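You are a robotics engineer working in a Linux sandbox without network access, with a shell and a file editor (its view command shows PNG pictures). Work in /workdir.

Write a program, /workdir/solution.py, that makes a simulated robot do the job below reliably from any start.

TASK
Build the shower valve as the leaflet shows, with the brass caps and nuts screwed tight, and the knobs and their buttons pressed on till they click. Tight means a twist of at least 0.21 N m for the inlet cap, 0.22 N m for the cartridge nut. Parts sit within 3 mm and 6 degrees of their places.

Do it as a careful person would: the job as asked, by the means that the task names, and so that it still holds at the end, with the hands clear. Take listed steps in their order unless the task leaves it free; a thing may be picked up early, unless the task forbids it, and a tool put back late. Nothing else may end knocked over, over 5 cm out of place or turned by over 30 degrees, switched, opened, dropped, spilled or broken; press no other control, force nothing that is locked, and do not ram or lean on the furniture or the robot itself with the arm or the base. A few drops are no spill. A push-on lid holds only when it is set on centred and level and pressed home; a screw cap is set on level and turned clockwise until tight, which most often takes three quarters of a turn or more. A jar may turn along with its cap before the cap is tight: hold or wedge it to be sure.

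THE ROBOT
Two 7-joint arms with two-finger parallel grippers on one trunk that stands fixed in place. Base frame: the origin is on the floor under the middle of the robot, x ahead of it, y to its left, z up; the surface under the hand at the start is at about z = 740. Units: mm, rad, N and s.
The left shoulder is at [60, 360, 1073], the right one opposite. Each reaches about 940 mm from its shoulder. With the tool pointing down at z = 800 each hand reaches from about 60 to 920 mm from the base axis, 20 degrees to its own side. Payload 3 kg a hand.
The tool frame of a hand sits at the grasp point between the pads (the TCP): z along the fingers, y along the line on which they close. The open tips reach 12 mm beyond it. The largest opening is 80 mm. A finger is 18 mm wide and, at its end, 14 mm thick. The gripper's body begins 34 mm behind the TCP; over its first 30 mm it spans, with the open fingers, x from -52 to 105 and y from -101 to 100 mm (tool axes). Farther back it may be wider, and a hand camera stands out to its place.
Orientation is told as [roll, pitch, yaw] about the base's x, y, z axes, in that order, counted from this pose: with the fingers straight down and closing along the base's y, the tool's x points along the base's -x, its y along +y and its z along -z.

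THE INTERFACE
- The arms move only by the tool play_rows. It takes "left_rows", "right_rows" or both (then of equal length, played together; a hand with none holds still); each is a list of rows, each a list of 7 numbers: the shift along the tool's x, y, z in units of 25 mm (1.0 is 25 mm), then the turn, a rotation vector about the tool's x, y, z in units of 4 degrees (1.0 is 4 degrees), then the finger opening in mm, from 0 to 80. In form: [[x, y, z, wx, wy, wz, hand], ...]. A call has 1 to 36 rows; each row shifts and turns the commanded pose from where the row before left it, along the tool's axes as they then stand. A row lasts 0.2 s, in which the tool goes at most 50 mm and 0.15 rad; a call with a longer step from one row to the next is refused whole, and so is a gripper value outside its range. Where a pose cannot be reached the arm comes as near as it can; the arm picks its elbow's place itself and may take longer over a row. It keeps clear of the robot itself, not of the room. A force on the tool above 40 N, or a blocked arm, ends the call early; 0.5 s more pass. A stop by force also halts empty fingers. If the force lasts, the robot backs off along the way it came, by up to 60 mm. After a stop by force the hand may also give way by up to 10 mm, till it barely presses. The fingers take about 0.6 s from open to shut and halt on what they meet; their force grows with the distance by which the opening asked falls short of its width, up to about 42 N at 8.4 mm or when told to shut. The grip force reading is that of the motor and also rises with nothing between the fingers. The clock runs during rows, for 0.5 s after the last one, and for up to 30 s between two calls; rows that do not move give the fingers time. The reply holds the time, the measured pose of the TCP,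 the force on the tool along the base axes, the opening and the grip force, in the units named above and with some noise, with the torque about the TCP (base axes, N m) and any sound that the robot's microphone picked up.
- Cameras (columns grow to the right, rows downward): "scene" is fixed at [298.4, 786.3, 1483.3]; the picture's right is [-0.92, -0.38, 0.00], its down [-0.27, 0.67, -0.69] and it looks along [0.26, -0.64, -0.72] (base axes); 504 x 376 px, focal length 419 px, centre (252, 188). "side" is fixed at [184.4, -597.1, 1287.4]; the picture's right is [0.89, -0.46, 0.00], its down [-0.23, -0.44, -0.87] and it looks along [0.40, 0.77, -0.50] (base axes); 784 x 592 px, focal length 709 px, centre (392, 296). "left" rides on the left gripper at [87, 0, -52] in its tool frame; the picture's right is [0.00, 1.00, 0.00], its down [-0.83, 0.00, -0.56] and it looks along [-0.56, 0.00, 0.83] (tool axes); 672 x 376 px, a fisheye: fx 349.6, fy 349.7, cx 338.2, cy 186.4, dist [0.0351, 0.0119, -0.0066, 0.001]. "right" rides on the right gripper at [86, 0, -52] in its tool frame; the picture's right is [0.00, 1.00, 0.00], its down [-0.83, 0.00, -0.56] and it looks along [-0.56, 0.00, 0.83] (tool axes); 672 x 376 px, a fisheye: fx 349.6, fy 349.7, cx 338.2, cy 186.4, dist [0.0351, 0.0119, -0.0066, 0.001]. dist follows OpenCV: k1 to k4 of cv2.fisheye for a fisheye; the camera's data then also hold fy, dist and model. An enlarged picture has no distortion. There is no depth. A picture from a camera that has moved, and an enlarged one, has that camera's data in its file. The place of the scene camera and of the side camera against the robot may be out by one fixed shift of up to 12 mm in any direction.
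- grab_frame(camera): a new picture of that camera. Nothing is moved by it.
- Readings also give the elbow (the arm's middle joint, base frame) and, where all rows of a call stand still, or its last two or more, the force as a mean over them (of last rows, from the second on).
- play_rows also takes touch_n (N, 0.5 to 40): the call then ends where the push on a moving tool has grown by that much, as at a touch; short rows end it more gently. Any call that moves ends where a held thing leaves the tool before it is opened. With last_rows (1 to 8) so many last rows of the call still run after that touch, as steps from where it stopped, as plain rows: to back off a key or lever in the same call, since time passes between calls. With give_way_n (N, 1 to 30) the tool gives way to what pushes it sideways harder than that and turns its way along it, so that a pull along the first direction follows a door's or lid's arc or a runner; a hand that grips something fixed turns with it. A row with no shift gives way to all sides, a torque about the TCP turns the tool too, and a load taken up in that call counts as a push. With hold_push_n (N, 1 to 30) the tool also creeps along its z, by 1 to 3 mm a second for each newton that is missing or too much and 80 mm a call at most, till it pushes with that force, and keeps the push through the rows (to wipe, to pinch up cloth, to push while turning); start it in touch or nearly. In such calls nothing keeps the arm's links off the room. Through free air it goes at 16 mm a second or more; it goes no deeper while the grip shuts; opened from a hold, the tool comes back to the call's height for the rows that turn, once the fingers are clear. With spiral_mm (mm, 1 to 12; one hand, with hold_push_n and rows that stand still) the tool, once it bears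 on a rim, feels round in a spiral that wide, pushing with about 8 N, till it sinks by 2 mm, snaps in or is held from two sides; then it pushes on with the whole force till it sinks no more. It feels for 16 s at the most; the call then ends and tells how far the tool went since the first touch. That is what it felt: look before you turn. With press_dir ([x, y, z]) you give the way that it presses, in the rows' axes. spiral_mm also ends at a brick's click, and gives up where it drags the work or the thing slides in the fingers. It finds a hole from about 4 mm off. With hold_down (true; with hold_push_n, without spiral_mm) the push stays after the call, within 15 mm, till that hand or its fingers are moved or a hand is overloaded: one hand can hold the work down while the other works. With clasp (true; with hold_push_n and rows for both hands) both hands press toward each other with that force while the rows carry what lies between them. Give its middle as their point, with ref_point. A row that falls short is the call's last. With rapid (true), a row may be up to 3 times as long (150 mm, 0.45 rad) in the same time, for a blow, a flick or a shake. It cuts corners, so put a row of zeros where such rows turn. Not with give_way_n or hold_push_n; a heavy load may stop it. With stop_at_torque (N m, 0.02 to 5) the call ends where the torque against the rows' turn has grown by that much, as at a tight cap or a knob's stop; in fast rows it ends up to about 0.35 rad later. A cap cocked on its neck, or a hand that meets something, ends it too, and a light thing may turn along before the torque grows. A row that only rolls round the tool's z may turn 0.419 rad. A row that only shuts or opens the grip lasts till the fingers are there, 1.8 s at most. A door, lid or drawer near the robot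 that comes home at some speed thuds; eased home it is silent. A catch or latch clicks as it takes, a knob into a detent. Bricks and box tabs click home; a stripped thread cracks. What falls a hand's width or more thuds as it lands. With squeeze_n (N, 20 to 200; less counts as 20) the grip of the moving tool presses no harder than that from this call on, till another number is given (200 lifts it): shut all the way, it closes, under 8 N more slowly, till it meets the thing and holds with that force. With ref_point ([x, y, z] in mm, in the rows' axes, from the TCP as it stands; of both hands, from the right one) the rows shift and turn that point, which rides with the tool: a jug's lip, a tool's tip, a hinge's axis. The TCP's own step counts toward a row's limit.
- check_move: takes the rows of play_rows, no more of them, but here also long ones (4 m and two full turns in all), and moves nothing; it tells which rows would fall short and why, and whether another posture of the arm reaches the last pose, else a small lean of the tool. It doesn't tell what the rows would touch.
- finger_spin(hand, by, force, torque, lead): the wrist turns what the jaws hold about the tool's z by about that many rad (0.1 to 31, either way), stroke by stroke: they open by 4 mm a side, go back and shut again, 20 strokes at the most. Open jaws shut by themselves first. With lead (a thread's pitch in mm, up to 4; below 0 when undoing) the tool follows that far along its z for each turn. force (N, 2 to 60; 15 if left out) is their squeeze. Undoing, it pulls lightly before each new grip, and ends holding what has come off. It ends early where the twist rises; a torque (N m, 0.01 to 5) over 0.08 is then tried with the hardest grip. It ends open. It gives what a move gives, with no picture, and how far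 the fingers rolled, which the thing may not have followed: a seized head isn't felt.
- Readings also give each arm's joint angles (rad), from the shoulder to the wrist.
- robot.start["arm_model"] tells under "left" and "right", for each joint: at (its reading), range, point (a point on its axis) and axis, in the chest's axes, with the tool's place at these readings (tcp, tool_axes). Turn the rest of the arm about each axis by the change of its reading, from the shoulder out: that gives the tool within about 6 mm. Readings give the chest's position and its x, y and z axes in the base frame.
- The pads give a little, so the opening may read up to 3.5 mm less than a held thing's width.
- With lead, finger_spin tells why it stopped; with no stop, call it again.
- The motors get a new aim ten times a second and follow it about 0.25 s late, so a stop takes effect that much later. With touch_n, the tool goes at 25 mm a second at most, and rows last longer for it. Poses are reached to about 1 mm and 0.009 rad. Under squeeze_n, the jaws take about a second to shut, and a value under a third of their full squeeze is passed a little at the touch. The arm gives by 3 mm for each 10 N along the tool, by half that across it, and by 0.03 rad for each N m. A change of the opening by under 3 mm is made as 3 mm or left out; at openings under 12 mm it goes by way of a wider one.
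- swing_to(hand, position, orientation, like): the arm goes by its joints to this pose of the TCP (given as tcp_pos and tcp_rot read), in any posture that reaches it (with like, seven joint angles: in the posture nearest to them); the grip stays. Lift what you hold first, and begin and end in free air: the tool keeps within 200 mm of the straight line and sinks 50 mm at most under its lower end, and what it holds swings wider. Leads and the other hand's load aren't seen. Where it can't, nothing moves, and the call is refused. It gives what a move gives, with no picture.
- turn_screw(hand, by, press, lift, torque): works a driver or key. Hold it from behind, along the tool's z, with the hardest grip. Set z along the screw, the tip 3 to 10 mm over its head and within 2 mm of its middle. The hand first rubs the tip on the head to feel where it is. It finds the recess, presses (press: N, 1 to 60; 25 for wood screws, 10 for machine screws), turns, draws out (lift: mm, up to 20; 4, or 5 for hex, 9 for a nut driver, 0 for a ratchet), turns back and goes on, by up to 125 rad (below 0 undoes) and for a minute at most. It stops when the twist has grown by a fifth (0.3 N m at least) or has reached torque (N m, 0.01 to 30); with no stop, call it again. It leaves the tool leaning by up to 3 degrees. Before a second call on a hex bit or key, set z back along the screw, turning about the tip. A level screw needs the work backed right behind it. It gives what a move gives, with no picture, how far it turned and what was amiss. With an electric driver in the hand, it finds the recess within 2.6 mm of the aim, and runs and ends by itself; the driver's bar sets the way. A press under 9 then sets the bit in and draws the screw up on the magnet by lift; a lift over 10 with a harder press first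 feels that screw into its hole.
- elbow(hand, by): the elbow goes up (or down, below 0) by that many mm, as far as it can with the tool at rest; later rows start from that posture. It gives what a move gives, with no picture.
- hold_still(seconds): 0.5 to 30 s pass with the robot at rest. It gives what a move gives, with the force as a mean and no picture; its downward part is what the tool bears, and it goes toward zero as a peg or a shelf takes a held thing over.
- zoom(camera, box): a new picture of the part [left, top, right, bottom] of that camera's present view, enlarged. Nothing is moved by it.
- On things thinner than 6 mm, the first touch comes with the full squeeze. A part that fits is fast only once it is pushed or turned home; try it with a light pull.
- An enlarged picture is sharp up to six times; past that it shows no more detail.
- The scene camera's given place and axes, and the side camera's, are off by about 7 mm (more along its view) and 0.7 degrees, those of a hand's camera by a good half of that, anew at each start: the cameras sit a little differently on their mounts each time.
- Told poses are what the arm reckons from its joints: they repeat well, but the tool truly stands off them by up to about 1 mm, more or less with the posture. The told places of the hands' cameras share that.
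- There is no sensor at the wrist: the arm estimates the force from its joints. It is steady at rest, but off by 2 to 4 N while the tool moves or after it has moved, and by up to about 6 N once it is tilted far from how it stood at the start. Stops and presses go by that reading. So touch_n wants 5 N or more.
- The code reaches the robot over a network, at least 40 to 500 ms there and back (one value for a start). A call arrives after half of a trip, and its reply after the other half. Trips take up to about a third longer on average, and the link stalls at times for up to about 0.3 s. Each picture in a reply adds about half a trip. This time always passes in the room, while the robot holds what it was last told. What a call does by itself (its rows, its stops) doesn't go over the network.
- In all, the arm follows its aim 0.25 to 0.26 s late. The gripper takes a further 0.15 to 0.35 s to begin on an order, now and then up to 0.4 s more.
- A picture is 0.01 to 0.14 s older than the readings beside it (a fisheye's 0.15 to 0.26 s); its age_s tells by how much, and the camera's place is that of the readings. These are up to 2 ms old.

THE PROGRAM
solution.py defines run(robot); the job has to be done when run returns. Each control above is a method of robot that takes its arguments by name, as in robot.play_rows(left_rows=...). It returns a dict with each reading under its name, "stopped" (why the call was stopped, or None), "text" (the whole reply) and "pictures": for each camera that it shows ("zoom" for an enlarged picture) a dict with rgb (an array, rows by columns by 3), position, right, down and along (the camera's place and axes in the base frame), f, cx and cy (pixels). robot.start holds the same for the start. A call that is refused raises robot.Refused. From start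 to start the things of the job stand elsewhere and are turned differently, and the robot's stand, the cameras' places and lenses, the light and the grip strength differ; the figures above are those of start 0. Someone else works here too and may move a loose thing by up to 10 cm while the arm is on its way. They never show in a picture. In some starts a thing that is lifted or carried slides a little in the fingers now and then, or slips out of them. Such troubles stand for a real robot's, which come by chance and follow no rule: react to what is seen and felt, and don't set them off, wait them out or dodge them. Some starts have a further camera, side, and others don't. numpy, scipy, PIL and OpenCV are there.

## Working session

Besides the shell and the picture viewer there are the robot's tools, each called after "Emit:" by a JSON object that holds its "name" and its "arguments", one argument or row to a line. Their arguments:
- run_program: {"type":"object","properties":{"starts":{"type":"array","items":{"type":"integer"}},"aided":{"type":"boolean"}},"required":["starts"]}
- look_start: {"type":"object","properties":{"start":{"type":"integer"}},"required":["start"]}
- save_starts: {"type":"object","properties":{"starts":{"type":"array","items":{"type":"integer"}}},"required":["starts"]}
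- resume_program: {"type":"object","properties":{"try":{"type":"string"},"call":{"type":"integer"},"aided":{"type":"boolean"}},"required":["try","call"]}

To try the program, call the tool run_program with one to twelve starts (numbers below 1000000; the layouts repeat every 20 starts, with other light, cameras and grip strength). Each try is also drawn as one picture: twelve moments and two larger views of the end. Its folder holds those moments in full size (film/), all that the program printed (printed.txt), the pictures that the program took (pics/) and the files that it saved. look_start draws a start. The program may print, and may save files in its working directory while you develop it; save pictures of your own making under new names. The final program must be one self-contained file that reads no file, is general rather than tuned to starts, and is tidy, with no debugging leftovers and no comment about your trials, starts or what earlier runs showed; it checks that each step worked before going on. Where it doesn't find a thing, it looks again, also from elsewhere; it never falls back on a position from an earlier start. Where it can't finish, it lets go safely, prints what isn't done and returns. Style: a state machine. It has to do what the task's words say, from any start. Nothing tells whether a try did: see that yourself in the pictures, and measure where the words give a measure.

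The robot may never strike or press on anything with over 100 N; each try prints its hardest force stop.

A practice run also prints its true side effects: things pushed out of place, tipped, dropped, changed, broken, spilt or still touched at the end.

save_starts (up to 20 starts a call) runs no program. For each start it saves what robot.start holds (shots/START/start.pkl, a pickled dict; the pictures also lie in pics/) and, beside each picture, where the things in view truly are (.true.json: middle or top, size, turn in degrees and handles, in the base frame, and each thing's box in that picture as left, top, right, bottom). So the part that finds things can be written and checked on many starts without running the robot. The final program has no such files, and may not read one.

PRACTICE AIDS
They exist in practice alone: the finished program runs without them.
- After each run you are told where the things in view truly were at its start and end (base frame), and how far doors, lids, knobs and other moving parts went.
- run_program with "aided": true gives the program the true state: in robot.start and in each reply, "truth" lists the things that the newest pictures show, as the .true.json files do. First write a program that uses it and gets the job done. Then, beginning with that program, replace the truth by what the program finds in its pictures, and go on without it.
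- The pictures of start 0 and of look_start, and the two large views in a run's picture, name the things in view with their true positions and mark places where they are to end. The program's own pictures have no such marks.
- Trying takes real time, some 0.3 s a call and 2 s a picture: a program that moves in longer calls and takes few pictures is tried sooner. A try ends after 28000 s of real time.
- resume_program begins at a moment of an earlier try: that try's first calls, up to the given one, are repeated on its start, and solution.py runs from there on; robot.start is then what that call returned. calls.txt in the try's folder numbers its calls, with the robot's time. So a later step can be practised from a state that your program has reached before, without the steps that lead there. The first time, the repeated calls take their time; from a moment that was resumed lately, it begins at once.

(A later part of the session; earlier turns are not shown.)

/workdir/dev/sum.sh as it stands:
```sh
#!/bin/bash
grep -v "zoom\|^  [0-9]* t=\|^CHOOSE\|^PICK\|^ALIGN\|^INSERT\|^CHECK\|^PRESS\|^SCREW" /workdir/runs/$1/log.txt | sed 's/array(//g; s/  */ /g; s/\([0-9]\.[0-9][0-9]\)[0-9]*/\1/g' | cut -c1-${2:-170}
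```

Emit:
{"name": "run_program", "arguments": {
  "starts": [51,52],
  "aided": true
}}

```text
start 51: the program ran to its end; ended at 463 s after 309 calls; force stops 0; side effects: none; picture: runs/044_start51/film.png
truly, at the start (base frame, mm): check valve middle [403.0, 172.0, 750.0], turned 122.0 degrees; gauze strainer middle [410.0, -162.0, 747.0], turned 31.0 degrees; check valve middle [414.0, -260.0, 750.0], turned 91.0 degrees; gauze strainer middle [589.0, -268.0, 747.0], turned -33.0 degrees; thermostat cartridge middle [575.0, -352.0, 772.0], turned -46.0 degrees; chrome sleeve middle [526.0, 148.0, 760.0], turned 121.0 degrees; flow cartridge middle [428.0, 275.0, 772.0], turned -85.0 degrees; chrome sleeve middle [490.0, -444.0, 760.0], turned -38.0 degrees; trim plate middle [715.0, 150.0, 754.0], turned -90.0 degrees; stop ring middle [646.0, -385.0, 745.0], turned 12.0 degrees; inlet cap middle [630.0, 206.0, 753.0], turned -69.0 degrees; inlet cap middle [482.0, -61.0, 753.0], turned -138.0 degrees; cartridge nut middle [511.0, 351.0, 748.0], turned -52.0 degrees; black knob middle [676.0, -50.0, 753.0], turned 78.0 degrees; red knob button middle [396.0, -483.0, 748.0], turned 95.0 degrees; cartridge nut middle [729.0, -135.0, 748.0], turned -8.0 degrees
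truly, at the end (base frame, mm): check valve middle [581.0, 48.0, 790.0], turned 107.0 degrees; gauze strainer middle [410.0, -162.0, 747.0], turned 31.0 degrees; check valve middle [399.0, -180.0, 748.0], turned 87.0 degrees; gauze strainer middle [589.0, -268.0, 747.0], turned -33.0 degrees; thermostat cartridge middle [575.0, -352.0, 772.0], turned -46.0 degrees; chrome sleeve middle [526.0, 148.0, 760.0], turned 121.0 degrees; flow cartridge middle [428.0, 275.0, 772.0], turned -85.0 degrees; chrome sleeve middle [490.0, -444.0, 760.0], turned -38.0 degrees; trim plate middle [715.0, 150.0, 754.0], turned -90.0 degrees; stop ring middle [646.0, -385.0, 745.0], turned 12.0 degrees; inlet cap middle [630.0, 206.0, 753.0], turned -69.0 degrees; inlet cap middle [482.0, -61.0, 753.0], turned -138.0 degrees; cartridge nut middle [511.0, 351.0, 748.0], turned -52.0 degrees; black knob middle [676.0, -50.0, 753.0], turned 78.0 degrees; red knob button middle [396.0, -483.0, 748.0], turned 95.0 degrees; cartridge nut middle [729.0, -135.0, 748.0], turned -8.0 degrees
[147] fitted: check valve on HOT
[165] CARRY: practice drop
[171] CHECK: the check valve is not on its seat
[188] PICK: the check valve has to be taken in another way
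[195] PICK: the check valve has to be taken in another way
[196] CHOOSE: no hand can get at the check valve
[217] PICK: the check valve has to be taken in another way
[224] PICK: the check valve has to be taken in another way
[225] CHOOSE: no hand can get at the check valve
[246] PICK: the check valve has to be taken in another way
[253] PICK: the check valve has to be taken in another way
[254] CHOOSE: no hand can get at the check valve
[278] PICK: the check valve has to be taken in another way
[279] CHOOSE: no hand can get at the check valve
[300] PICK: the check valve has to be taken in another way
[307] PICK: the check valve has to be taken in another way
fitted 1 calls 309 clock 463.1

start 52: the program ran to its end; ended at 1788 s after 1063 calls; force stops 0; side effects: none; picture: runs/044_start52/film.png
truly, at the start (base frame, mm): check valve middle [643.0, 250.0, 750.0], turned 56.0 degrees; gauze strainer middle [537.0, 119.0, 747.0], turned 10.0 degrees; check valve middle [363.0, -25.0, 750.0], turned 93.0 degrees; gauze strainer middle [395.0, -156.0, 747.0], turned -88.0 degrees; thermostat cartridge middle [333.0, -70.0, 772.0], turned 64.0 degrees; chrome sleeve middle [368.0, 146.0, 760.0], turned -161.0 degrees; flow cartridge middle [332.0, 14.0, 772.0], turned 3.0 degrees; chrome sleeve middle [354.0, -295.0, 760.0], turned -59.0 degrees; trim plate middle [615.0, 100.0, 754.0], turned -90.0 degrees; stop ring middle [566.0, -295.0, 745.0], turned -83.0 degrees; inlet cap middle [391.0, 75.0, 753.0], turned -115.0 degrees; inlet cap middle [662.0, -403.0, 753.0], turned -110.0 degrees; cartridge nut middle [480.0, 108.0, 748.0], turned -133.0 degrees; black knob middle [373.0, 267.0, 753.0], turned -99.0 degrees; red knob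 button middle [475.0, -525.0, 748.0], turned 15.0 degrees; cartridge nut middle [567.0, -486.0, 748.0], turned -178.0 degrees
truly, at the end (base frame, mm): check valve middle [481.0, -2.0, 790.0], turned 38.0 degrees; gauze strainer middle [481.0, -197.0, 799.0], turned -30.0 degrees; check valve middle [480.0, -198.0, 790.0], turned 66.0 degrees; gauze strainer middle [481.0, -3.0, 799.0], turned -179.0 degrees; thermostat cartridge middle [481.0, -64.0, 804.0], turned 58.0 degrees; chrome sleeve middle [368.0, 146.0, 760.0], turned -161.0 degrees; flow cartridge middle [480.0, -137.0, 804.0], turned 136.0 degrees; chrome sleeve middle [354.0, -295.0, 760.0], turned -59.0 degrees; trim plate middle [615.0, 100.0, 754.0], turned -90.0 degrees; stop ring middle [566.0, -295.0, 745.0], turned -83.0 degrees; inlet cap middle [480.0, -2.0, 796.0], turned 16.0 degrees; inlet cap middle [480.0, -198.0, 796.0], turned -158.0 degrees; cartridge nut middle [498.0, -46.0, 800.0], turned 163.0 degrees; black knob middle [373.0, 267.0, 753.0], turned -99.0 degrees; red knob button middle [475.0, -525.0, 748.0], turned 15.0 degrees; cartridge nut middle [567.0, -486.0, 748.0], turned -178.0 degrees
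[152] fitted: check valve on HOT
[183] CARRY: practice drop
[189] CHECK: the check valve is not on its seat
[220] fitted: check valve on COLD
[237] CARRY: practice drop
[243] CHECK: the gauze strainer is not on its seat
[278] fitted: gauze strainer on HOT
[302] fitted: gauze strainer on COLD
[376] fitted: inlet cap on HOT
[392] CARRY: practice drop
[409] PICK: the inlet cap has to be taken in another way
[491] fitted: inlet cap on COLD
[520] fitted: thermostat cartridge on TEMP
[535] CARRY: practice drop
[541] CHECK: the flow cartridge is not on its seat
[557] PICK: the flow cartridge has to be taken in another way
[578] PICK: the flow cartridge is not where it was
[622] fitted: flow cartridge on FLOW
[640] CARRY: practice drop
[647] CHECK: the cartridge nut is not on its seat
fitted 8 calls 1063 clock 1787.4
```

```bash
cd /workdir; dev/sum.sh 044_start51 150 | sed -n '/dropped/,$p' | grep -v "^ loose\|^SIGHT\|match\|^CARRY\|^RECOVER" | head -22; echo; dev/sum.sh 044_start52 150 | grep -v "^ loose\|^SIGHT\|match\|^CARRY\|^RECOVER\|held" | sed -n '/dropped/,$p' | grep "dropped\|rescue\|SEARCH\|RESCUE\|PRINT\|None" | grep -v "not done" | head -50
```

```text
 dropped check valve at [-13.37 -34.32 48. ] foot 65
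PRINT CARRY: practice drop
PRINT CHECK: the check valve is not on its seat
SEARCH_NEAR 1 call 172
 check valve right [ 402. -178. 740.] yaw 1.05 pitch 0.00 gap 6 cpu 0.5
 recognise check valve ([ 399.44, -180.06, 740. ]), np.float64(-0.04), 1.6) truth-found ([-0.44, 0.06, 0. ]), 90, 87.0, [739.0, 757.0])
PRINT PICK: the check valve has to be taken in another way
 check valve left [ 399.44 -180.06 740. ] yaw -1.61 pitch 0.00 gap 3 cpu 0.1
 recognise check valve ([ 399. , -179.84, 740. ]), np.float64(-0.04), 1.6) truth-found ([-0. , -0.16, 0. ]), 90, 87.0, [739.0, 757.0])
PRINT PICK: the check valve has to be taken in another way
PRINT CHOOSE: no hand can get at the check valve
SEARCH_NEAR 1 call 197
 check valve right [ 398. -180. 740.] yaw 1.05 pitch 0.00 gap 9 cpu 0.5
 recognise check valve ([ 399.59, -179.99, 740. ]), np.float64(-0.04), 1.6) truth-found ([-0.59, -0.01, 0. ]), 90, 87.0, [739.0, 757.0])
PRINT PICK: the check valve has to be taken in another way
 check valve left [ 399.59 -179.99 740. ] yaw -1.62 pitch 0.00 gap 3 cpu 0.1
 recognise check valve ([ 399.06, -179.1 , 740. ]), np.float64(-0.04), 1.6) truth-found ([-0.06, -0.9 , 0. ]), 90, 87.0, [739.0, 757.0])
PRINT PICK: the check valve has to be taken in another way
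PRINT CHOOSE: no hand can get at the check valve
SEARCH_NEAR 1 call 226
 check valve right [ 398. -180. 740.] yaw 1.05 pitch 0.00 gap 9 cpu 0.5
 recognise check valve ([ 399.44, -180.01, 740. ]), np.float64(-0.05), 1.6) truth-found ([-0.44, 0.01, 0. ]), 90, 87.0, [739.0, 757.0])

 dropped check valve at [-27.24 2.2 47.8 ] foot 65
PRINT CARRY: practice drop
PRINT CHECK: the check valve is not on its seat
SEARCH_NEAR 1 call 190
PRINT fitted: check valve on COLD
 dropped gauze strainer at [ 8.49 18.21 34. ] foot 71
PRINT CARRY: practice drop
PRINT CHECK: the gauze strainer is not on its seat
SEARCH_NEAR 2 call 244
PRINT fitted: gauze strainer on HOT
PRINT fitted: gauze strainer on COLD
PRINT fitted: inlet cap on HOT
 dropped inlet cap at [51.5 -9.3 45.3] foot 66
PRINT CARRY: practice drop
SEARCH_NEAR 5 call 393
PRINT PICK: the inlet cap has to be taken in another way
PRINT fitted: inlet cap on COLD
PRINT fitted: thermostat cartridge on TEMP
 dropped flow cartridge at [-34.52 11.29 73.7 ] foot 65
PRINT CARRY: practice drop
PRINT CHECK: the flow cartridge is not on its seat
SEARCH_NEAR 7 call 542
PRINT PICK: the flow cartridge has to be taken in another way
 recognise flow cartridge None truth-found ([ 1., -9., 10.]), 0, 102.0, [740.0, 804.0])
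PRINT PICK: the flow cartridge is not where it was
SEARCH_NEAR 7 call 579
PRINT fitted: flow cartridge on FLOW
 dropped cartridge nut at [-0.29 36.19 78.7 ] foot 105
PRINT CARRY: practice drop
PRINT CHECK: the cartridge nut is not on its seat
SEARCH_NEAR 8 call 648
SEARCH_VALVE 8 call 661
SEARCH_ALL 8 call 663
SEARCH_VALVE 8 call 741
SEARCH_ALL 8 call 743
SEARCH_VALVE 8 call 821
SEARCH_ALL 8 call 823
SEARCH_VALVE 8 call 901
SEARCH_ALL 8 call 903
SEARCH_VALVE 8 call 981
SEARCH_ALL 8 call 983
```

```bash
cd /workdir && ls && wc -l src/*.py && cat build.sh && ls runs | tail -12
```

```text
__pycache__
build.sh
dev
pics
runs
shots
solution.py
src
start0
truth0.py
  205 src/a_model.py
  313 src/b_vision.py
  265 src/c_arm.py
  214 src/d_bench.py
  601 src/e_job.py
 1598 total
#!/bin/bash
# build.sh dev [resume.pkl] | final
cd /workdir
cat src/*.py > solution.py
if [ "$1" = dev ]; then cat dev/tail.py >> solution.py; sed -i 's/^        print(f"fitted: /        L(f"fitted: /' solution.py
 [ -n "$2" ] && sed -i "s#^RESUME = None#RESUME = '$(realpath $2)'#" solution.py; fi
python3 -m py_compile solution.py && wc -l solution.py
041_start45
041_start46
041_start47
042_start46
042_start48
042_start49
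042_start50
043_start51
043_start52
043_start53
044_start51
044_start52
```

```bash
cd /workdir && cat src/e_job.py
```

```text
# ---------------------------------------------------------------- the job

AREA = Grid((190, -720), (980, 760), 2.0)
STATIONS = [(290, 540), (450, 540), (610, 540), (760, 540), (760, 320), (610, 320), (450, 320), (290, 320),
            (290, 100), (450, 100), (610, 100), (750, 100)]     # of the left hand; the right one's are opposite
SURVEY_HEIGHT = 1060.0
LEAN_UP, LEAN_DOWN = 0.9, -0.58                                 # the hand's steepest pitches at the table
LEANS = (0.0, 0.26, -0.26, 0.55, LEAN_DOWN, LEAN_UP)
LEAD = 1.5                                                      # of the threads
TRIES = 14                                                      # setbacks that one step may have


class State(Enum):
    SURVEY = auto()
    CALIBRATE = auto()
    CHOOSE = auto()
    SEARCH_NEAR = auto()
    SEARCH_VALVE = auto()
    SEARCH_ALL = auto()
    SIGHT = auto()
    PICK = auto()
    RESCUE = auto()
    SET_ASIDE = auto()
    CARRY = auto()
    INSERT = auto()
    PRESS = auto()
    SCREW = auto()
    CHECK = auto()
    RETAKE = auto()
    RECOVER = auto()
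    FINISH = auto()
    DONE = auto()


def off_table(pose):
    """A pose, raised if need be so that the finger tips clear the table."""
    return pose.at_height(max(pose.position[2], TABLE + 1.5 + TIP * np.cos(pose.pitch) + 9 * abs(np.sin(pose.pitch))))


def grasp_pose(thing, yaw, pitch):
    pads = thing.foot + [0, 0, thing.kind.grip_at + 5] if thing.tilt == UPRIGHT else thing.middle
    return off_table(Pose.placing(np.array([0, 0, TIP - 5]), pads, yaw, pitch))


def gaze_pose(point, yaw, pitch=0.0):
    return Pose.placing(GAZE, point, yaw, pitch)


def lookouts(arm, point, yaw):
    """The poses from which an arm can look down on a point, those with the least lean first."""
    poses = (gaze_pose(point, yaw, pitch) for pitch in (0.0, 0.26, -0.26, 0.52))
    return (pose for pose in poses if arm.leeway(pose, pose.at_height(TRAVEL)) > 3)


def grip_width(thing, yaw):
    if thing.tilt == LYING:
        return thing.kind.height if abs(np.sin(yaw - thing.yaw)) > 0.7 else 2 * thing.kind.radius
    return thing.kind.grip_width


def jaw_gap(thing, yaw):
    return min(80.0, grip_width(thing, yaw) + 14)


def rights(thing, yaw, pitch):
    """Whether swinging the hand from this grasp to its other steepest pitch turns a tipped thing towards upright."""
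    if thing.tilt == LYING:
        return pitch == {1: LEAN_UP, -1: LEAN_DOWN}.get(round(np.cos(yaw - thing.yaw)))
    return thing.tilt == INVERTED and pitch in (LEAN_UP, LEAN_DOWN)


class Job:
    """The state machine. Each state is a method that does its work and returns the next state."""

    def __init__(self, robot):
        self.arms = [Arm(robot, "left"), Arm(robot, "right")]
        self.bench = Bench()
        self.views = {}         # of the first survey, for each arm
        self.thing = None       # the part that is being fetched, as it stood when it was taken
        self.grasp = None
        self.begin_step()

    def begin_step(self):
        self.seat = None        # where the part has to go, as the working arm saw it
        self.taken = False      # the part has been lifted and not put down again
        self.entered = False    # it has gone into its seat
        self.tight = False
        self.foot = None        # the height at which it was last felt on its seat
        self.in_hand = None     # how it looked when it was taken
        self.lost_at = None     # where it was last known to be
        self.backdrop = None    # an arm and its picture of the valve before the part was brought
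        self.ruled_out = []     # what was taken for it, and turned out to be something else
        self.failed_grasps = []
        self.slides = 0
        self.setbacks = 0

    def run(self):
        state = State.SURVEY
        while state is not State.DONE:
            try:
                state = getattr(self, state.name.lower())()
            except (Setback, self.arm.robot.Refused) as trouble:
                print(f"{state.name}: {trouble}")
                self.setbacks += 1
                if state is State.FINISH:
                    break
                state = State.RECOVER if self.setbacks <= TRIES else State.FINISH
        for kind, port in LEAFLET[len(self.bench.fitted):]:
            print(f"not done: {kind.name} on {port}")

    @property
    def kind(self):
        return LEAFLET[len(self.bench.fitted)][0]

    @property
    def port(self):
        return LEAFLET[len(self.bench.fitted)][1]

    @property
    def hold(self):
        """The middle of the held part in tool axes."""
        return self.grasp.axes.T @ (self.thing.middle - self.grasp.position)

    @property
    def holding(self):
        return self.taken and self.arm.opening == 0 and self.arm.width > 5

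    def foot_height(self):
        return self.arm.measured.position[2] - self.tcp_height(0)

    def tcp_height(self, foot):
        return TABLE + foot + self.kind.middle + self.hold[2]

    def missing(self):
        """The kinds that are still needed and whose place is not known."""
        kinds = [kind for kind, _ in LEAFLET[len(self.bench.fitted) + self.taken:]]
        for thing in self.bench.loose:
            kinds.remove(thing.kind)
        return kinds

    def use(self, arm):
        """Makes an arm the working one and gets the other out of its way."""
        if arm is not self.arm:
            self.seat = None
        for other in self.arms:
            if other is not arm and np.linalg.norm(other.pose.position - other.home.position) > 1:
                self.arm = other
                other.travel(other.home, rest=1)
        self.arm = arm

    # -------- finding things

    def overlook(self, arm, places):
        """Wide pictures from those of the places that the arm reaches."""
        self.use(arm)
        views = []
        for place in places:
            pose = Pose(np.array([*place, SURVEY_HEIGHT]), 0.0)
            if arm.reaches(*arm.way_to(pose)):
                arm.travel(pose, rest=2)
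                views.append(arm.look_wide())
        return views

    def overlook_all(self):
        return {arm: self.overlook(arm, [(x, y * arm.sign) for x, y in STATIONS]) for arm in self.arms}

    def survey(self):
        self.views = self.overlook_all()
        for arm, views in self.views.items():
            arm.mat = mat_colour(views)
            for view in views:
                view.mat = arm.mat
        if not self.bench.survey_valve(sum(self.views.values(), []), AREA):
            raise Setback("the valve is not to be seen")
        return State.CALIBRATE

    def calibrate(self):
        """Each camera looks at the valve from all sides, which tells how it sits on its mount."""
        bench, found = self.bench, []
        for arm in reversed(self.arms):
            self.use(arm)
            point = bench.valve + turn_z(bench.valve_yaw) @ [-15, 35 * arm.sign, 35]
            views = list(self.views[arm])
            for turn, yaw in enumerate(np.linspace(*arm.yaw_range(point), 7)):
                pose = gaze_pose(point, yaw).raised(90 * (turn % 3 == 1))
                if arm.reaches(*arm.way_to(pose)):
                    arm.travel(pose, rest=2)
                    views.append(arm.look(point, 70))
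            arm.mount, valve, yaw, share = calibrate(views, bench.valve, bench.valve_yaw)
            if share < 0.3:
                raise Setback(f"the {arm.side} camera's pictures do not fit the valve")
            found.append([*valve, yaw])
        bench.valve, bench.valve_yaw = np.mean(found, axis=0)[:3], np.mean(found, axis=0)[3]
        views, self.views = sum(self.views.values(), []), {}
        bench.survey_table(views, AREA)
        bench.survey_parts(views, AREA, self.missing())
        return State.CHOOSE

    def resurvey(self, views):
        if views:
            self.bench.forget(views)
            self.bench.survey_parts(views, AREA, self.missing(), self.ruled_out)

    def search_near(self):
        """Looks for the part round the place where it last was."""
        place, self.lost_at = self.lost_at, None
        arm = min(self.arms, key=lambda a: np.linalg.norm(a.shoulder - place) - 150 * (a is self.arm))
        self.resurvey(self.overlook(arm, [(np.clip(place[0] + ahead, 270, 750), place[1] + aside)
                                          for ahead, aside in ((-130, 0), (-40, 60), (50, 0), (-40, -60))]))
        return State.CHOOSE

    def search_valve(self):
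        """Looks whether the part has fallen on the valve, and plans a grasp that suits whichever way it lies."""
        if self.backdrop is None:
            return State.SEARCH_ALL
        (arm, before), kind = self.backdrop, self.kind
        self.use(arm)
        found = self.bench.intruder(before, self.overview(), kind)
        if found is None:
            return State.SEARCH_ALL
        (middle, extent), options = found, []
        self.thing = Thing(kind, middle - [0, 0, kind.bulk])
        for yaw in np.linspace(*arm.yaw_range(middle), 25):
            width = max(2 * kind.radius, np.ptp(extent @ turn_z(yaw)[:2, 1]))
            for lift in range(0, int(kind.middle) + 6, 2):
                pose = off_table(Pose(middle + [0, 0, TIP - 6 + lift], yaw))
                cost = self.awkwardness(self.thing, arm, pose, (min(80.0, width + 14), kind.grip_width)) / 8
                options.append((cost + lift / 2 + width / 3, pose, width))
        cost, self.grasp, width = min(options, key=lambda option: option[0])
        arm.opening = min(80.0, width + 14)
        return State.RESCUE if cost < np.inf else State.SEARCH_ALL

    def search_all(self):
        self.resurvey(sum(self.overlook_all().values(), []))
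        self.ruled_out, self.setbacks = [], self.setbacks + 3
        return State.CHOOSE if self.setbacks <= TRIES else State.FINISH

    def overview(self):
        """A wide picture of the valve round the present port, always taken from the same place."""
        arm = self.arm
        arm.opening = 80.0
        self.hover(self.bench.port(self.port, 160) + [0, 55 * arm.sign, 0], self.bench.valve_yaw - arm.sign * np.pi / 2)
        return arm.look_wide()

    def hover(self, point, yaw):
        for pose in lookouts(self.arm, point, yaw):
            if self.bench.clearance(pose, 80) > 10:
                return self.arm.travel(pose, rest=2)
        raise Setback("the place cannot be looked at")

    # -------- planning

    def seat_yaw(self, arm):
        """A screwed part starts with the wrist wound back; all else is held across the valve."""
        if self.kind.fixing is Fixing.SCREWED:
            return arm.yaw_range(self.bench.port(self.port))[1]
        return self.bench.valve_yaw - arm.sign * np.pi / 2

    def serves(self, arm):
        """Whether an arm can fit the present part."""
        seat, yaw = self.bench.port(self.port, self.kind.seat), self.seat_yaw(arm)
        poses = gaze_pose(seat + [0, 0, 30], yaw), Pose(seat + [0, 0, TIP + self.kind.grip_at], yaw)
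        return arm.leeway(*poses) > 8

    def advances(self, thing, arm, pose):
        """Whether a grasp gets a thing to its seat or nearer upright, rather than only to a better spot."""
        if thing.tilt == UPRIGHT:
            return pose.pitch == 0 and self.serves(arm)
        return rights(thing, pose.yaw, pose.pitch)

    def awkwardness(self, thing, arm, pose, openings=()):
        """The cost of having the hand round a thing in this pose; infinite where it cannot be."""
        leeway = arm.leeway(pose, pose.raised(100), pose.at_height(TRAVEL))
        if leeway < 6:
            return np.inf
        gap = min(self.bench.clearance(pose, opening, thing) for opening in openings or [jaw_gap(thing, pose.yaw)])
        failures = sum(other is arm and failed.pitch == pose.pitch and abs(failed.yaw - pose.yaw) < 0.6
                       for other, failed in self.failed_grasps)
        return max(0, 14 - gap) ** 2 / 6 + max(0, 100 - leeway) / 50 + 3 * failures if gap > 2.5 else np.inf

    def grasps(self, thing, detours=True):
        """(cost, arm, pose) of the ways to take a thing; without detours, only those that advance the job."""
        period = np.pi if thing.kind is PLATE else np.pi / 2 if thing.tilt == LYING else np.pi / 12
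        yaws = thing.yaw + (np.pi / 2 if thing.kind is PLATE else 0) + period * np.arange(-48, 49)
        for arm in self.arms:
            low, high = arm.yaw_range(thing.foot)
            for pitch in LEANS:
                for yaw in yaws[(yaws > low) & (yaws < high)]:
                    pose = grasp_pose(thing, yaw, pitch)
                    detour = 0 if self.advances(thing, arm, pose) else 10 + 8 * abs(pitch)
                    cost = self.awkwardness(thing, arm, pose) if detours or not detour else np.inf
                    if cost < np.inf and any(lookouts(arm, thing.middle, yaw)):
                        yield cost + detour, arm, pose

    def choose(self):
        if len(self.bench.fitted) == len(LEAFLET):
            return State.FINISH
        if self.kind in self.missing():
            return State.SEARCH_VALVE if self.lost_at is None else State.SEARCH_NEAR
        things = [thing for thing in self.bench.loose if thing.kind is self.kind]
        seat = self.bench.port(self.port)
        options = [(cost + 0.2 * abs(pose.yaw - self.seat_yaw(arm)) + 0.3 * (arm is not self.arm)
                    + np.linalg.norm(thing.foot - seat) / 150 + np.linalg.norm(arm.shoulder - seat) / 200, arm, thing, pose)
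                   for thing in things for cost, arm, pose in self.grasps(thing)]
        for _, arm, thing, pose in sorted(options, key=lambda option: option[0])[:30]:
            self.use(arm)
            if arm.reaches(*arm.way_to(pose)):
                self.thing, self.grasp = thing, pose
                to_seat = thing.tilt == UPRIGHT and self.advances(thing, arm, pose)
                return State.SIGHT if to_seat and self.seat is None else State.PICK
        self.bench.loose = [thing for thing in self.bench.loose if thing not in things]
        raise Setback(f"no hand can get at the {self.kind.name}")

    # -------- fetching a part

    def seat_outline(self, view):
        """The edges that tell where the present part has to go."""
        bench, kind = self.bench, self.kind
        if kind in (RED_BUTTON, BLUE_BUTTON):
            return placed(part_outline(BLACK_KNOB), bench.port(self.port, BLACK_KNOB.seat))
        if kind in (PLATE, STOP_RING, BLACK_KNOB, CHROME_KNOB):
            names = ("TEMP", "FLOW") if kind is PLATE else (self.port,)
            return joined([placed(outline(SLEEVE.circles[:2]), bench.port(name, SLEEVE.seat)) for name in names])
        bare = [name for name in LABEL_HALF if all(port != name for _, port in bench.fitted)]
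        return placed(valve_edges(view, bench.valve, bench.valve_yaw, bare), bench.valve, bench.valve_yaw)

    def sight(self):
        """Looks at the seat with the hand turned as it will be when it fits the part."""
        arm, kind = self.arm, self.kind
        seat, yaw = self.bench.port(self.port, kind.seat), self.seat_yaw(arm)
        self.backdrop = self.backdrop or (arm, self.overview())
        arm.opening = 80.0
        self.hover(seat + (40 * Pose(seat, yaw).axes[:, 0] if kind is PLATE else 0), yaw)
        view = arm.look(seat, 32 if kind.seat > 75 else 62)
        shift, share = match(view, self.seat_outline(view), 3)
        if share < 0.3:
            raise Setback(f"the seat of the {kind.name} is not to be seen")
        self.seat = seat + shift
        return State.PICK

    def held_look(self):
        """How far down the camera's picture the held part shows, in mm; None if it does not show."""
        arm = self.arm
        turn = arm.measured_axes @ self.grasp.axes.T
        points, tangents = self.thing.place(part_outline(self.kind))
        points, tangents = (points - self.grasp.position) @ turn.T + arm.measured.position, tangents @ turn.T
        view = arm.look(points.mean(axis=0), self.kind.radius + 14)
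        shown, shifts = view.shows(view.project(points)), level_shifts(6, 0.2)
        shift, fit = best_shift(view, points[shown], tangents[shown], shifts[abs(shifts[:, 0]) < 1.1] @ view.axes.T, 0.2)
        return shift @ view.axes[:, 1] if fit > 0.25 else None

    def inspect(self):
        """Takes a close look at the chosen part and fits the grasp to how it really stands."""
        arm, expected, kind = self.arm, self.thing, self.kind
        self.hover(expected.middle + (50 * self.grasp.axes[:, 0] if kind is PLATE else 0), self.grasp.yaw)
        thing = recognise(arm.look(expected.middle, 130 if kind is PLATE else kind.height / 2 + 28), expected)
        self.bench.loose.remove(expected)
        self.lost_at = expected.foot
        if thing is None:
            self.ruled_out.append(expected)
            raise Setback(f"the {kind.name} is not where it was")
        self.thing, self.grasp = thing, grasp_pose(thing, self.grasp.yaw + thing.yaw - expected.yaw, self.grasp.pitch)
        if thing.tilt != expected.tilt or abs(thing.yaw - expected.yaw) > 0.5 or np.isinf(
                self.awkwardness(thing, arm, self.grasp)):
            self.bench.loose.append(thing)
            raise Setback(f"the {kind.name} has to be taken in another way")

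    def pick(self):
        arm, kind = self.arm, self.kind
        arm.opening = jaw_gap(self.thing, self.grasp.yaw)
        self.failed_grasps.append((arm, self.grasp))
        self.inspect()
        thing, planned = self.thing, self.grasp
        arm.move(planned.at_height(arm.pose.position[2]), planned.raised(70))
        if arm.feel_down(planned.position[2], 0, step=4):
            raise Setback(f"the hand met something on its way to the {kind.name}")
        arm.shut()
        if not -4.5 - 6 * (thing.tilt != UPRIGHT) < arm.width - grip_width(thing, planned.yaw) < 1.5:
            arm.open(jaw_gap(thing, planned.yaw))
            raise Setback(f"the fingers did not find the {kind.name}")
        self.failed_grasps, self.ruled_out = [], []
        self.taken, self.grasp, across = True, replace(planned, position=arm.measured.position), planned.axes[:, 1]
        thing.foot = thing.foot + across * (across @ (self.grasp.position - thing.foot))
        if thing.tilt != UPRIGHT or not self.advances(thing, arm, planned):
            return State.SET_ASIDE
        self.in_hand = self.held_look()
        return State.CARRY

    def rescue(self):
        """Takes the part off the valve, to put it on the mat where it can be seen how it lies."""
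        arm = self.arm
        self.failed_grasps.append((arm, self.grasp))
        self.lost_at = self.thing.foot
        arm.travel(self.grasp.raised(self.kind.bulk + 20))
        arm.feel_down(self.grasp.position[2], 0)
        arm.shut()
        if arm.width < 5:
            raise Setback(f"the fingers did not find the {self.kind.name} on the valve")
        self.taken, self.grasp, self.failed_grasps, self.ruled_out = True, arm.measured, [], []
        return State.SET_ASIDE

    def bring(self, goal):
        """Carries the held part to a pose, round other things if it can and no higher over them than is safe."""
        arm = self.arm
        vias = (replace(goal, position=on_table(place, 50))
                for place in self.bench.bypasses(arm.pose.position, goal.position, self.kind.radius + 15))
        via = next((via for via in vias if arm.leeway(via) > 10), goal)
        way = [arm.pose] + arm.path(arm.way_across(arm.pose, via)[1:] + arm.way_across(via, goal)[1:], 22.0, 0.13)
        load = (self.thing.hull() - self.grasp.position) @ self.grasp.axes
        way = self.bench.skim(way, arm.width, load, 75 if self.missing() else 11)
        arm.move(*way, goal, step=32.0, turn=0.135, rest=2)

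    def lay_down(self, spot, yaw):
        """The pose that puts the held part on a spot, turned towards upright if it can be, and how it then stands."""
        thing, pitch = self.thing, self.grasp.pitch
        after = Thing(thing.kind, spot, thing.yaw + yaw - self.grasp.yaw, thing.tilt)
        if rights(thing, self.grasp.yaw, pitch):
            after = Thing(thing.kind, spot, yaw + np.pi * (pitch == LEAN_DOWN), thing.tilt - LYING)
            pitch = LEAN_UP + LEAN_DOWN - pitch
        return off_table(Pose.placing(self.hold, after.middle, yaw, pitch)), after

    def places_aside(self):
        """(pose, thing) for the places where the held part can be put down and well be taken again, nearest first."""
        arm = self.arm
        if self.kind is PLATE and self.thing.foot[2] < TABLE + 20:
            yield self.grasp, self.thing
        for spot in self.bench.free_spots(arm.pose.position, 135 if self.kind is PLATE else self.kind.radius + 45):
            for yaw in sorted(np.linspace(*arm.yaw_range(spot), 13), key=lambda yaw: abs(yaw - arm.pose.yaw)):
                pose, after = self.lay_down(spot, yaw)
                if self.awkwardness(after, arm, pose) < 5:
                    if any(cost < 4 for cost, _, _ in self.grasps(after, detours=False)):
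                        yield pose, after
                    elif after.tilt != LYING:
                        break

    def set_aside(self):
        arm = self.arm
        for (pose, after), _ in zip(self.places_aside(), range(20)):
            if arm.reaches(*arm.way_to(pose)):
                break
        else:
            raise Setback("there is no free spot on the table")
        self.bring(pose.raised(16))
        arm.feel_down(pose.position[2], self.kind.bulk)
        arm.open(jaw_gap(after, pose.yaw) + 4)
        self.taken = False
        self.bench.loose.append(after)
        arm.rise()
        return State.CHOOSE

    # -------- fitting it

    def carry(self):
        above = Pose.placing(self.hold, self.seat, self.seat_yaw(self.arm))
        self.bring(above.at_height(self.tcp_height(self.bench.stack_top(self.port) + 6)))
        now = self.held_look()
        if (now is None or self.in_hand is None or abs(now - self.in_hand) > 0.9) and self.slides < 3:
            self.slides += 1
            raise Setback(f"the {self.kind.name} has slid in the fingers")
        return State.INSERT

    def insert(self):
        arm, kind = self.arm, self.kind
        arm.feel_down(self.tcp_height(kind.seat), 3)
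        for width in (3, 5):
            if self.foot_height() > kind.entered:
                arm.spiral(width, 10)
                arm.feel_down(self.tcp_height(kind.seat), 3)
        if self.foot_height() > kind.entered:
            raise Setback(f"the {kind.name} does not go in")
        self.entered = True
        if kind.fixing is Fixing.LAID and self.foot_height() < kind.seat + 1.5:
            return State.CHECK
        return State.SCREW if kind.fixing is Fixing.SCREWED else State.PRESS

    def is_home(self, foot):
        fixed = {Fixing.CLICKED: "snap" in self.arm.sounds or "click" in self.arm.sounds, Fixing.SCREWED: self.tight}
        return fixed.get(self.kind.fixing, True) and abs(foot - self.kind.seat) < 1.8

    def press(self):
        """Twisting keeps a round part from jamming in its bore; a knob or a button goes on straight."""
        kind = self.kind
        twist = 0.0 if kind.fixing is Fixing.CLICKED or kind is PLATE else 0.3
        for force in (10,) if kind.fixing is Fixing.LAID else (14, 24, 30, 30, 30):
            self.arm.push(force, twist)
            if force == 30 and self.is_home(self.foot_height()):
                break
        return State.CHECK

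    def wind_back(self, yaw, squeeze):
        """Lets go of a screwed part, turns back and takes it anew."""
        arm, kind = self.arm, self.kind
        held_at = arm.measured.at_height(max(arm.measured.position[2], self.tcp_height(kind.seat))).position
        arm.release(kind.grip_width + 9)
        arm.roll(arm.pose.yaw - yaw, 0.41)
        arm.move(replace(arm.pose, position=arm.pose.position + (held_at - arm.measured.position) * [0.6, 0.6, 1]))
        arm.open(kind.grip_width + 2)
        arm.shut(squeeze)

    def tighten(self):
        """Turns on slowly with the hardest grip; returns whether the part held against the twist that is asked."""
        arm = self.arm
        low, high = arm.yaw_range(self.seat)
        for twist, angle in ((0.25, 0.5), (0.38, 0.8), (0.25, 0.4)):
            self.wind_back((low + high) / 2, 200)
            stop = arm.roll(angle, 0.04, LEAD, stop_at_torque=twist)
            if twist < 0.3 and "torque" not in (stop or ""):
                return False
        return True

    def screw(self):
        arm = self.arm
        low, high = arm.yaw_range(self.seat)
        if self.tight:      # yet not home: it is cocked, and is undone first
            self.tight = False
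            self.wind_back(low, 200)
            arm.roll(low - high, 0.2, LEAD, stop_at_torque=0.8)
        arm.roll(arm.pose.yaw - low, 0.2, hold_push_n=7, stop_at_torque=0.3)
        for stroke in range(8):
            self.wind_back(high, 24)
            stop = arm.roll(high - low, 0.3, LEAD, stop_at_torque=0.25)
            if (stop or stroke >= 3) and self.tighten():
                self.tight = True
                return State.CHECK
        raise Setback(f"the {self.kind.name} does not get tight")

    def check(self):
        """Lets go and feels for the part's top; a part that is pressed on gets more force till it is home."""
        arm, kind = self.arm, self.kind
        top = TABLE + kind.seat + kind.height + TIP
        start = top + 12 + max(0.0, self.foot_height() - kind.seat)
        arm.release(kind.grip_width + 9)
        arm.move(arm.pose.at_height(start), step=15)
        arm.move(Pose(np.array([*self.seat[:2], start]), arm.pose.yaw if self.entered else self.seat_yaw(arm)))
        arm.open(kind.straddle)
        pressed = self.entered and kind.fixing in (Fixing.PRESSED, Fixing.CLICKED)
        for force in (TOUCH, 20, 30, 38) if pressed else (TOUCH, 12):
            arm.feel_down(top, 5 + 0.4 * force, force)
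            self.foot = arm.measured.position[2] - top + kind.seat
            if self.is_home(self.foot) or self.foot < kind.seat - 1.8:
                break
        arm.rise()
        if self.is_home(self.foot):
            print(f"fitted: {kind.name} on {self.port}")
            self.bench.fitted.append((kind, self.port))
            arm.sounds = ""
            self.begin_step()
            return State.CHOOSE
        if self.foot < kind.seat - 1.8:
            self.taken, self.entered, self.lost_at = False, False, self.seat
            raise Setback(f"the {kind.name} is not on its seat")
        print(f"the {kind.name} is not home yet, {self.foot - kind.seat:.1f} mm over its seat")
        self.setbacks += 2
        return State.RETAKE if self.setbacks <= TRIES else State.FINISH

    def retake(self):
        """Takes hold again of a part that stands on its seat without being home."""
        arm, kind = self.arm, self.kind
        self.thing = Thing(kind, on_table(self.seat, self.foot), self.bench.valve_yaw)
        self.grasp = grasp_pose(self.thing, self.seat_yaw(arm), 0.0)
        arm.opening = jaw_gap(self.thing, self.grasp.yaw)
        arm.travel(self.grasp.raised(kind.height + 4))
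        if arm.feel_down(self.grasp.position[2], 0):
            raise Setback(f"the hand met something beside the {kind.name}")
        arm.open(kind.grip_width + 2)
        arm.shut()
        if not self.holding:
            raise Setback(f"the fingers did not find the {kind.name} on its seat")
        self.entered = self.foot < kind.entered
        return State.INSERT

    # -------- setbacks and the end

    def recover(self):
        arm = self.arm
        if self.holding and not self.entered:
            self.seat = None
            return State.SET_ASIDE
        if self.taken and self.seat is not None and np.hypot(*(arm.measured.position - self.seat)[:2]) < 40:
            return State.CHECK
        if self.taken:
            self.taken, self.lost_at = False, arm.measured.position
        arm.rise()
        return State.SURVEY if self.bench.table is None else State.CHOOSE

    def finish(self):
        arm = self.arm
        if self.holding and not self.entered:
            self.set_aside()
        elif self.holding:
            arm.release(arm.width + 9)
        arm.rise()
        arm.move(arm.pose.at_height(SURVEY_HEIGHT))
        return State.DONE


def run(robot):
    Job(robot).run()
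```

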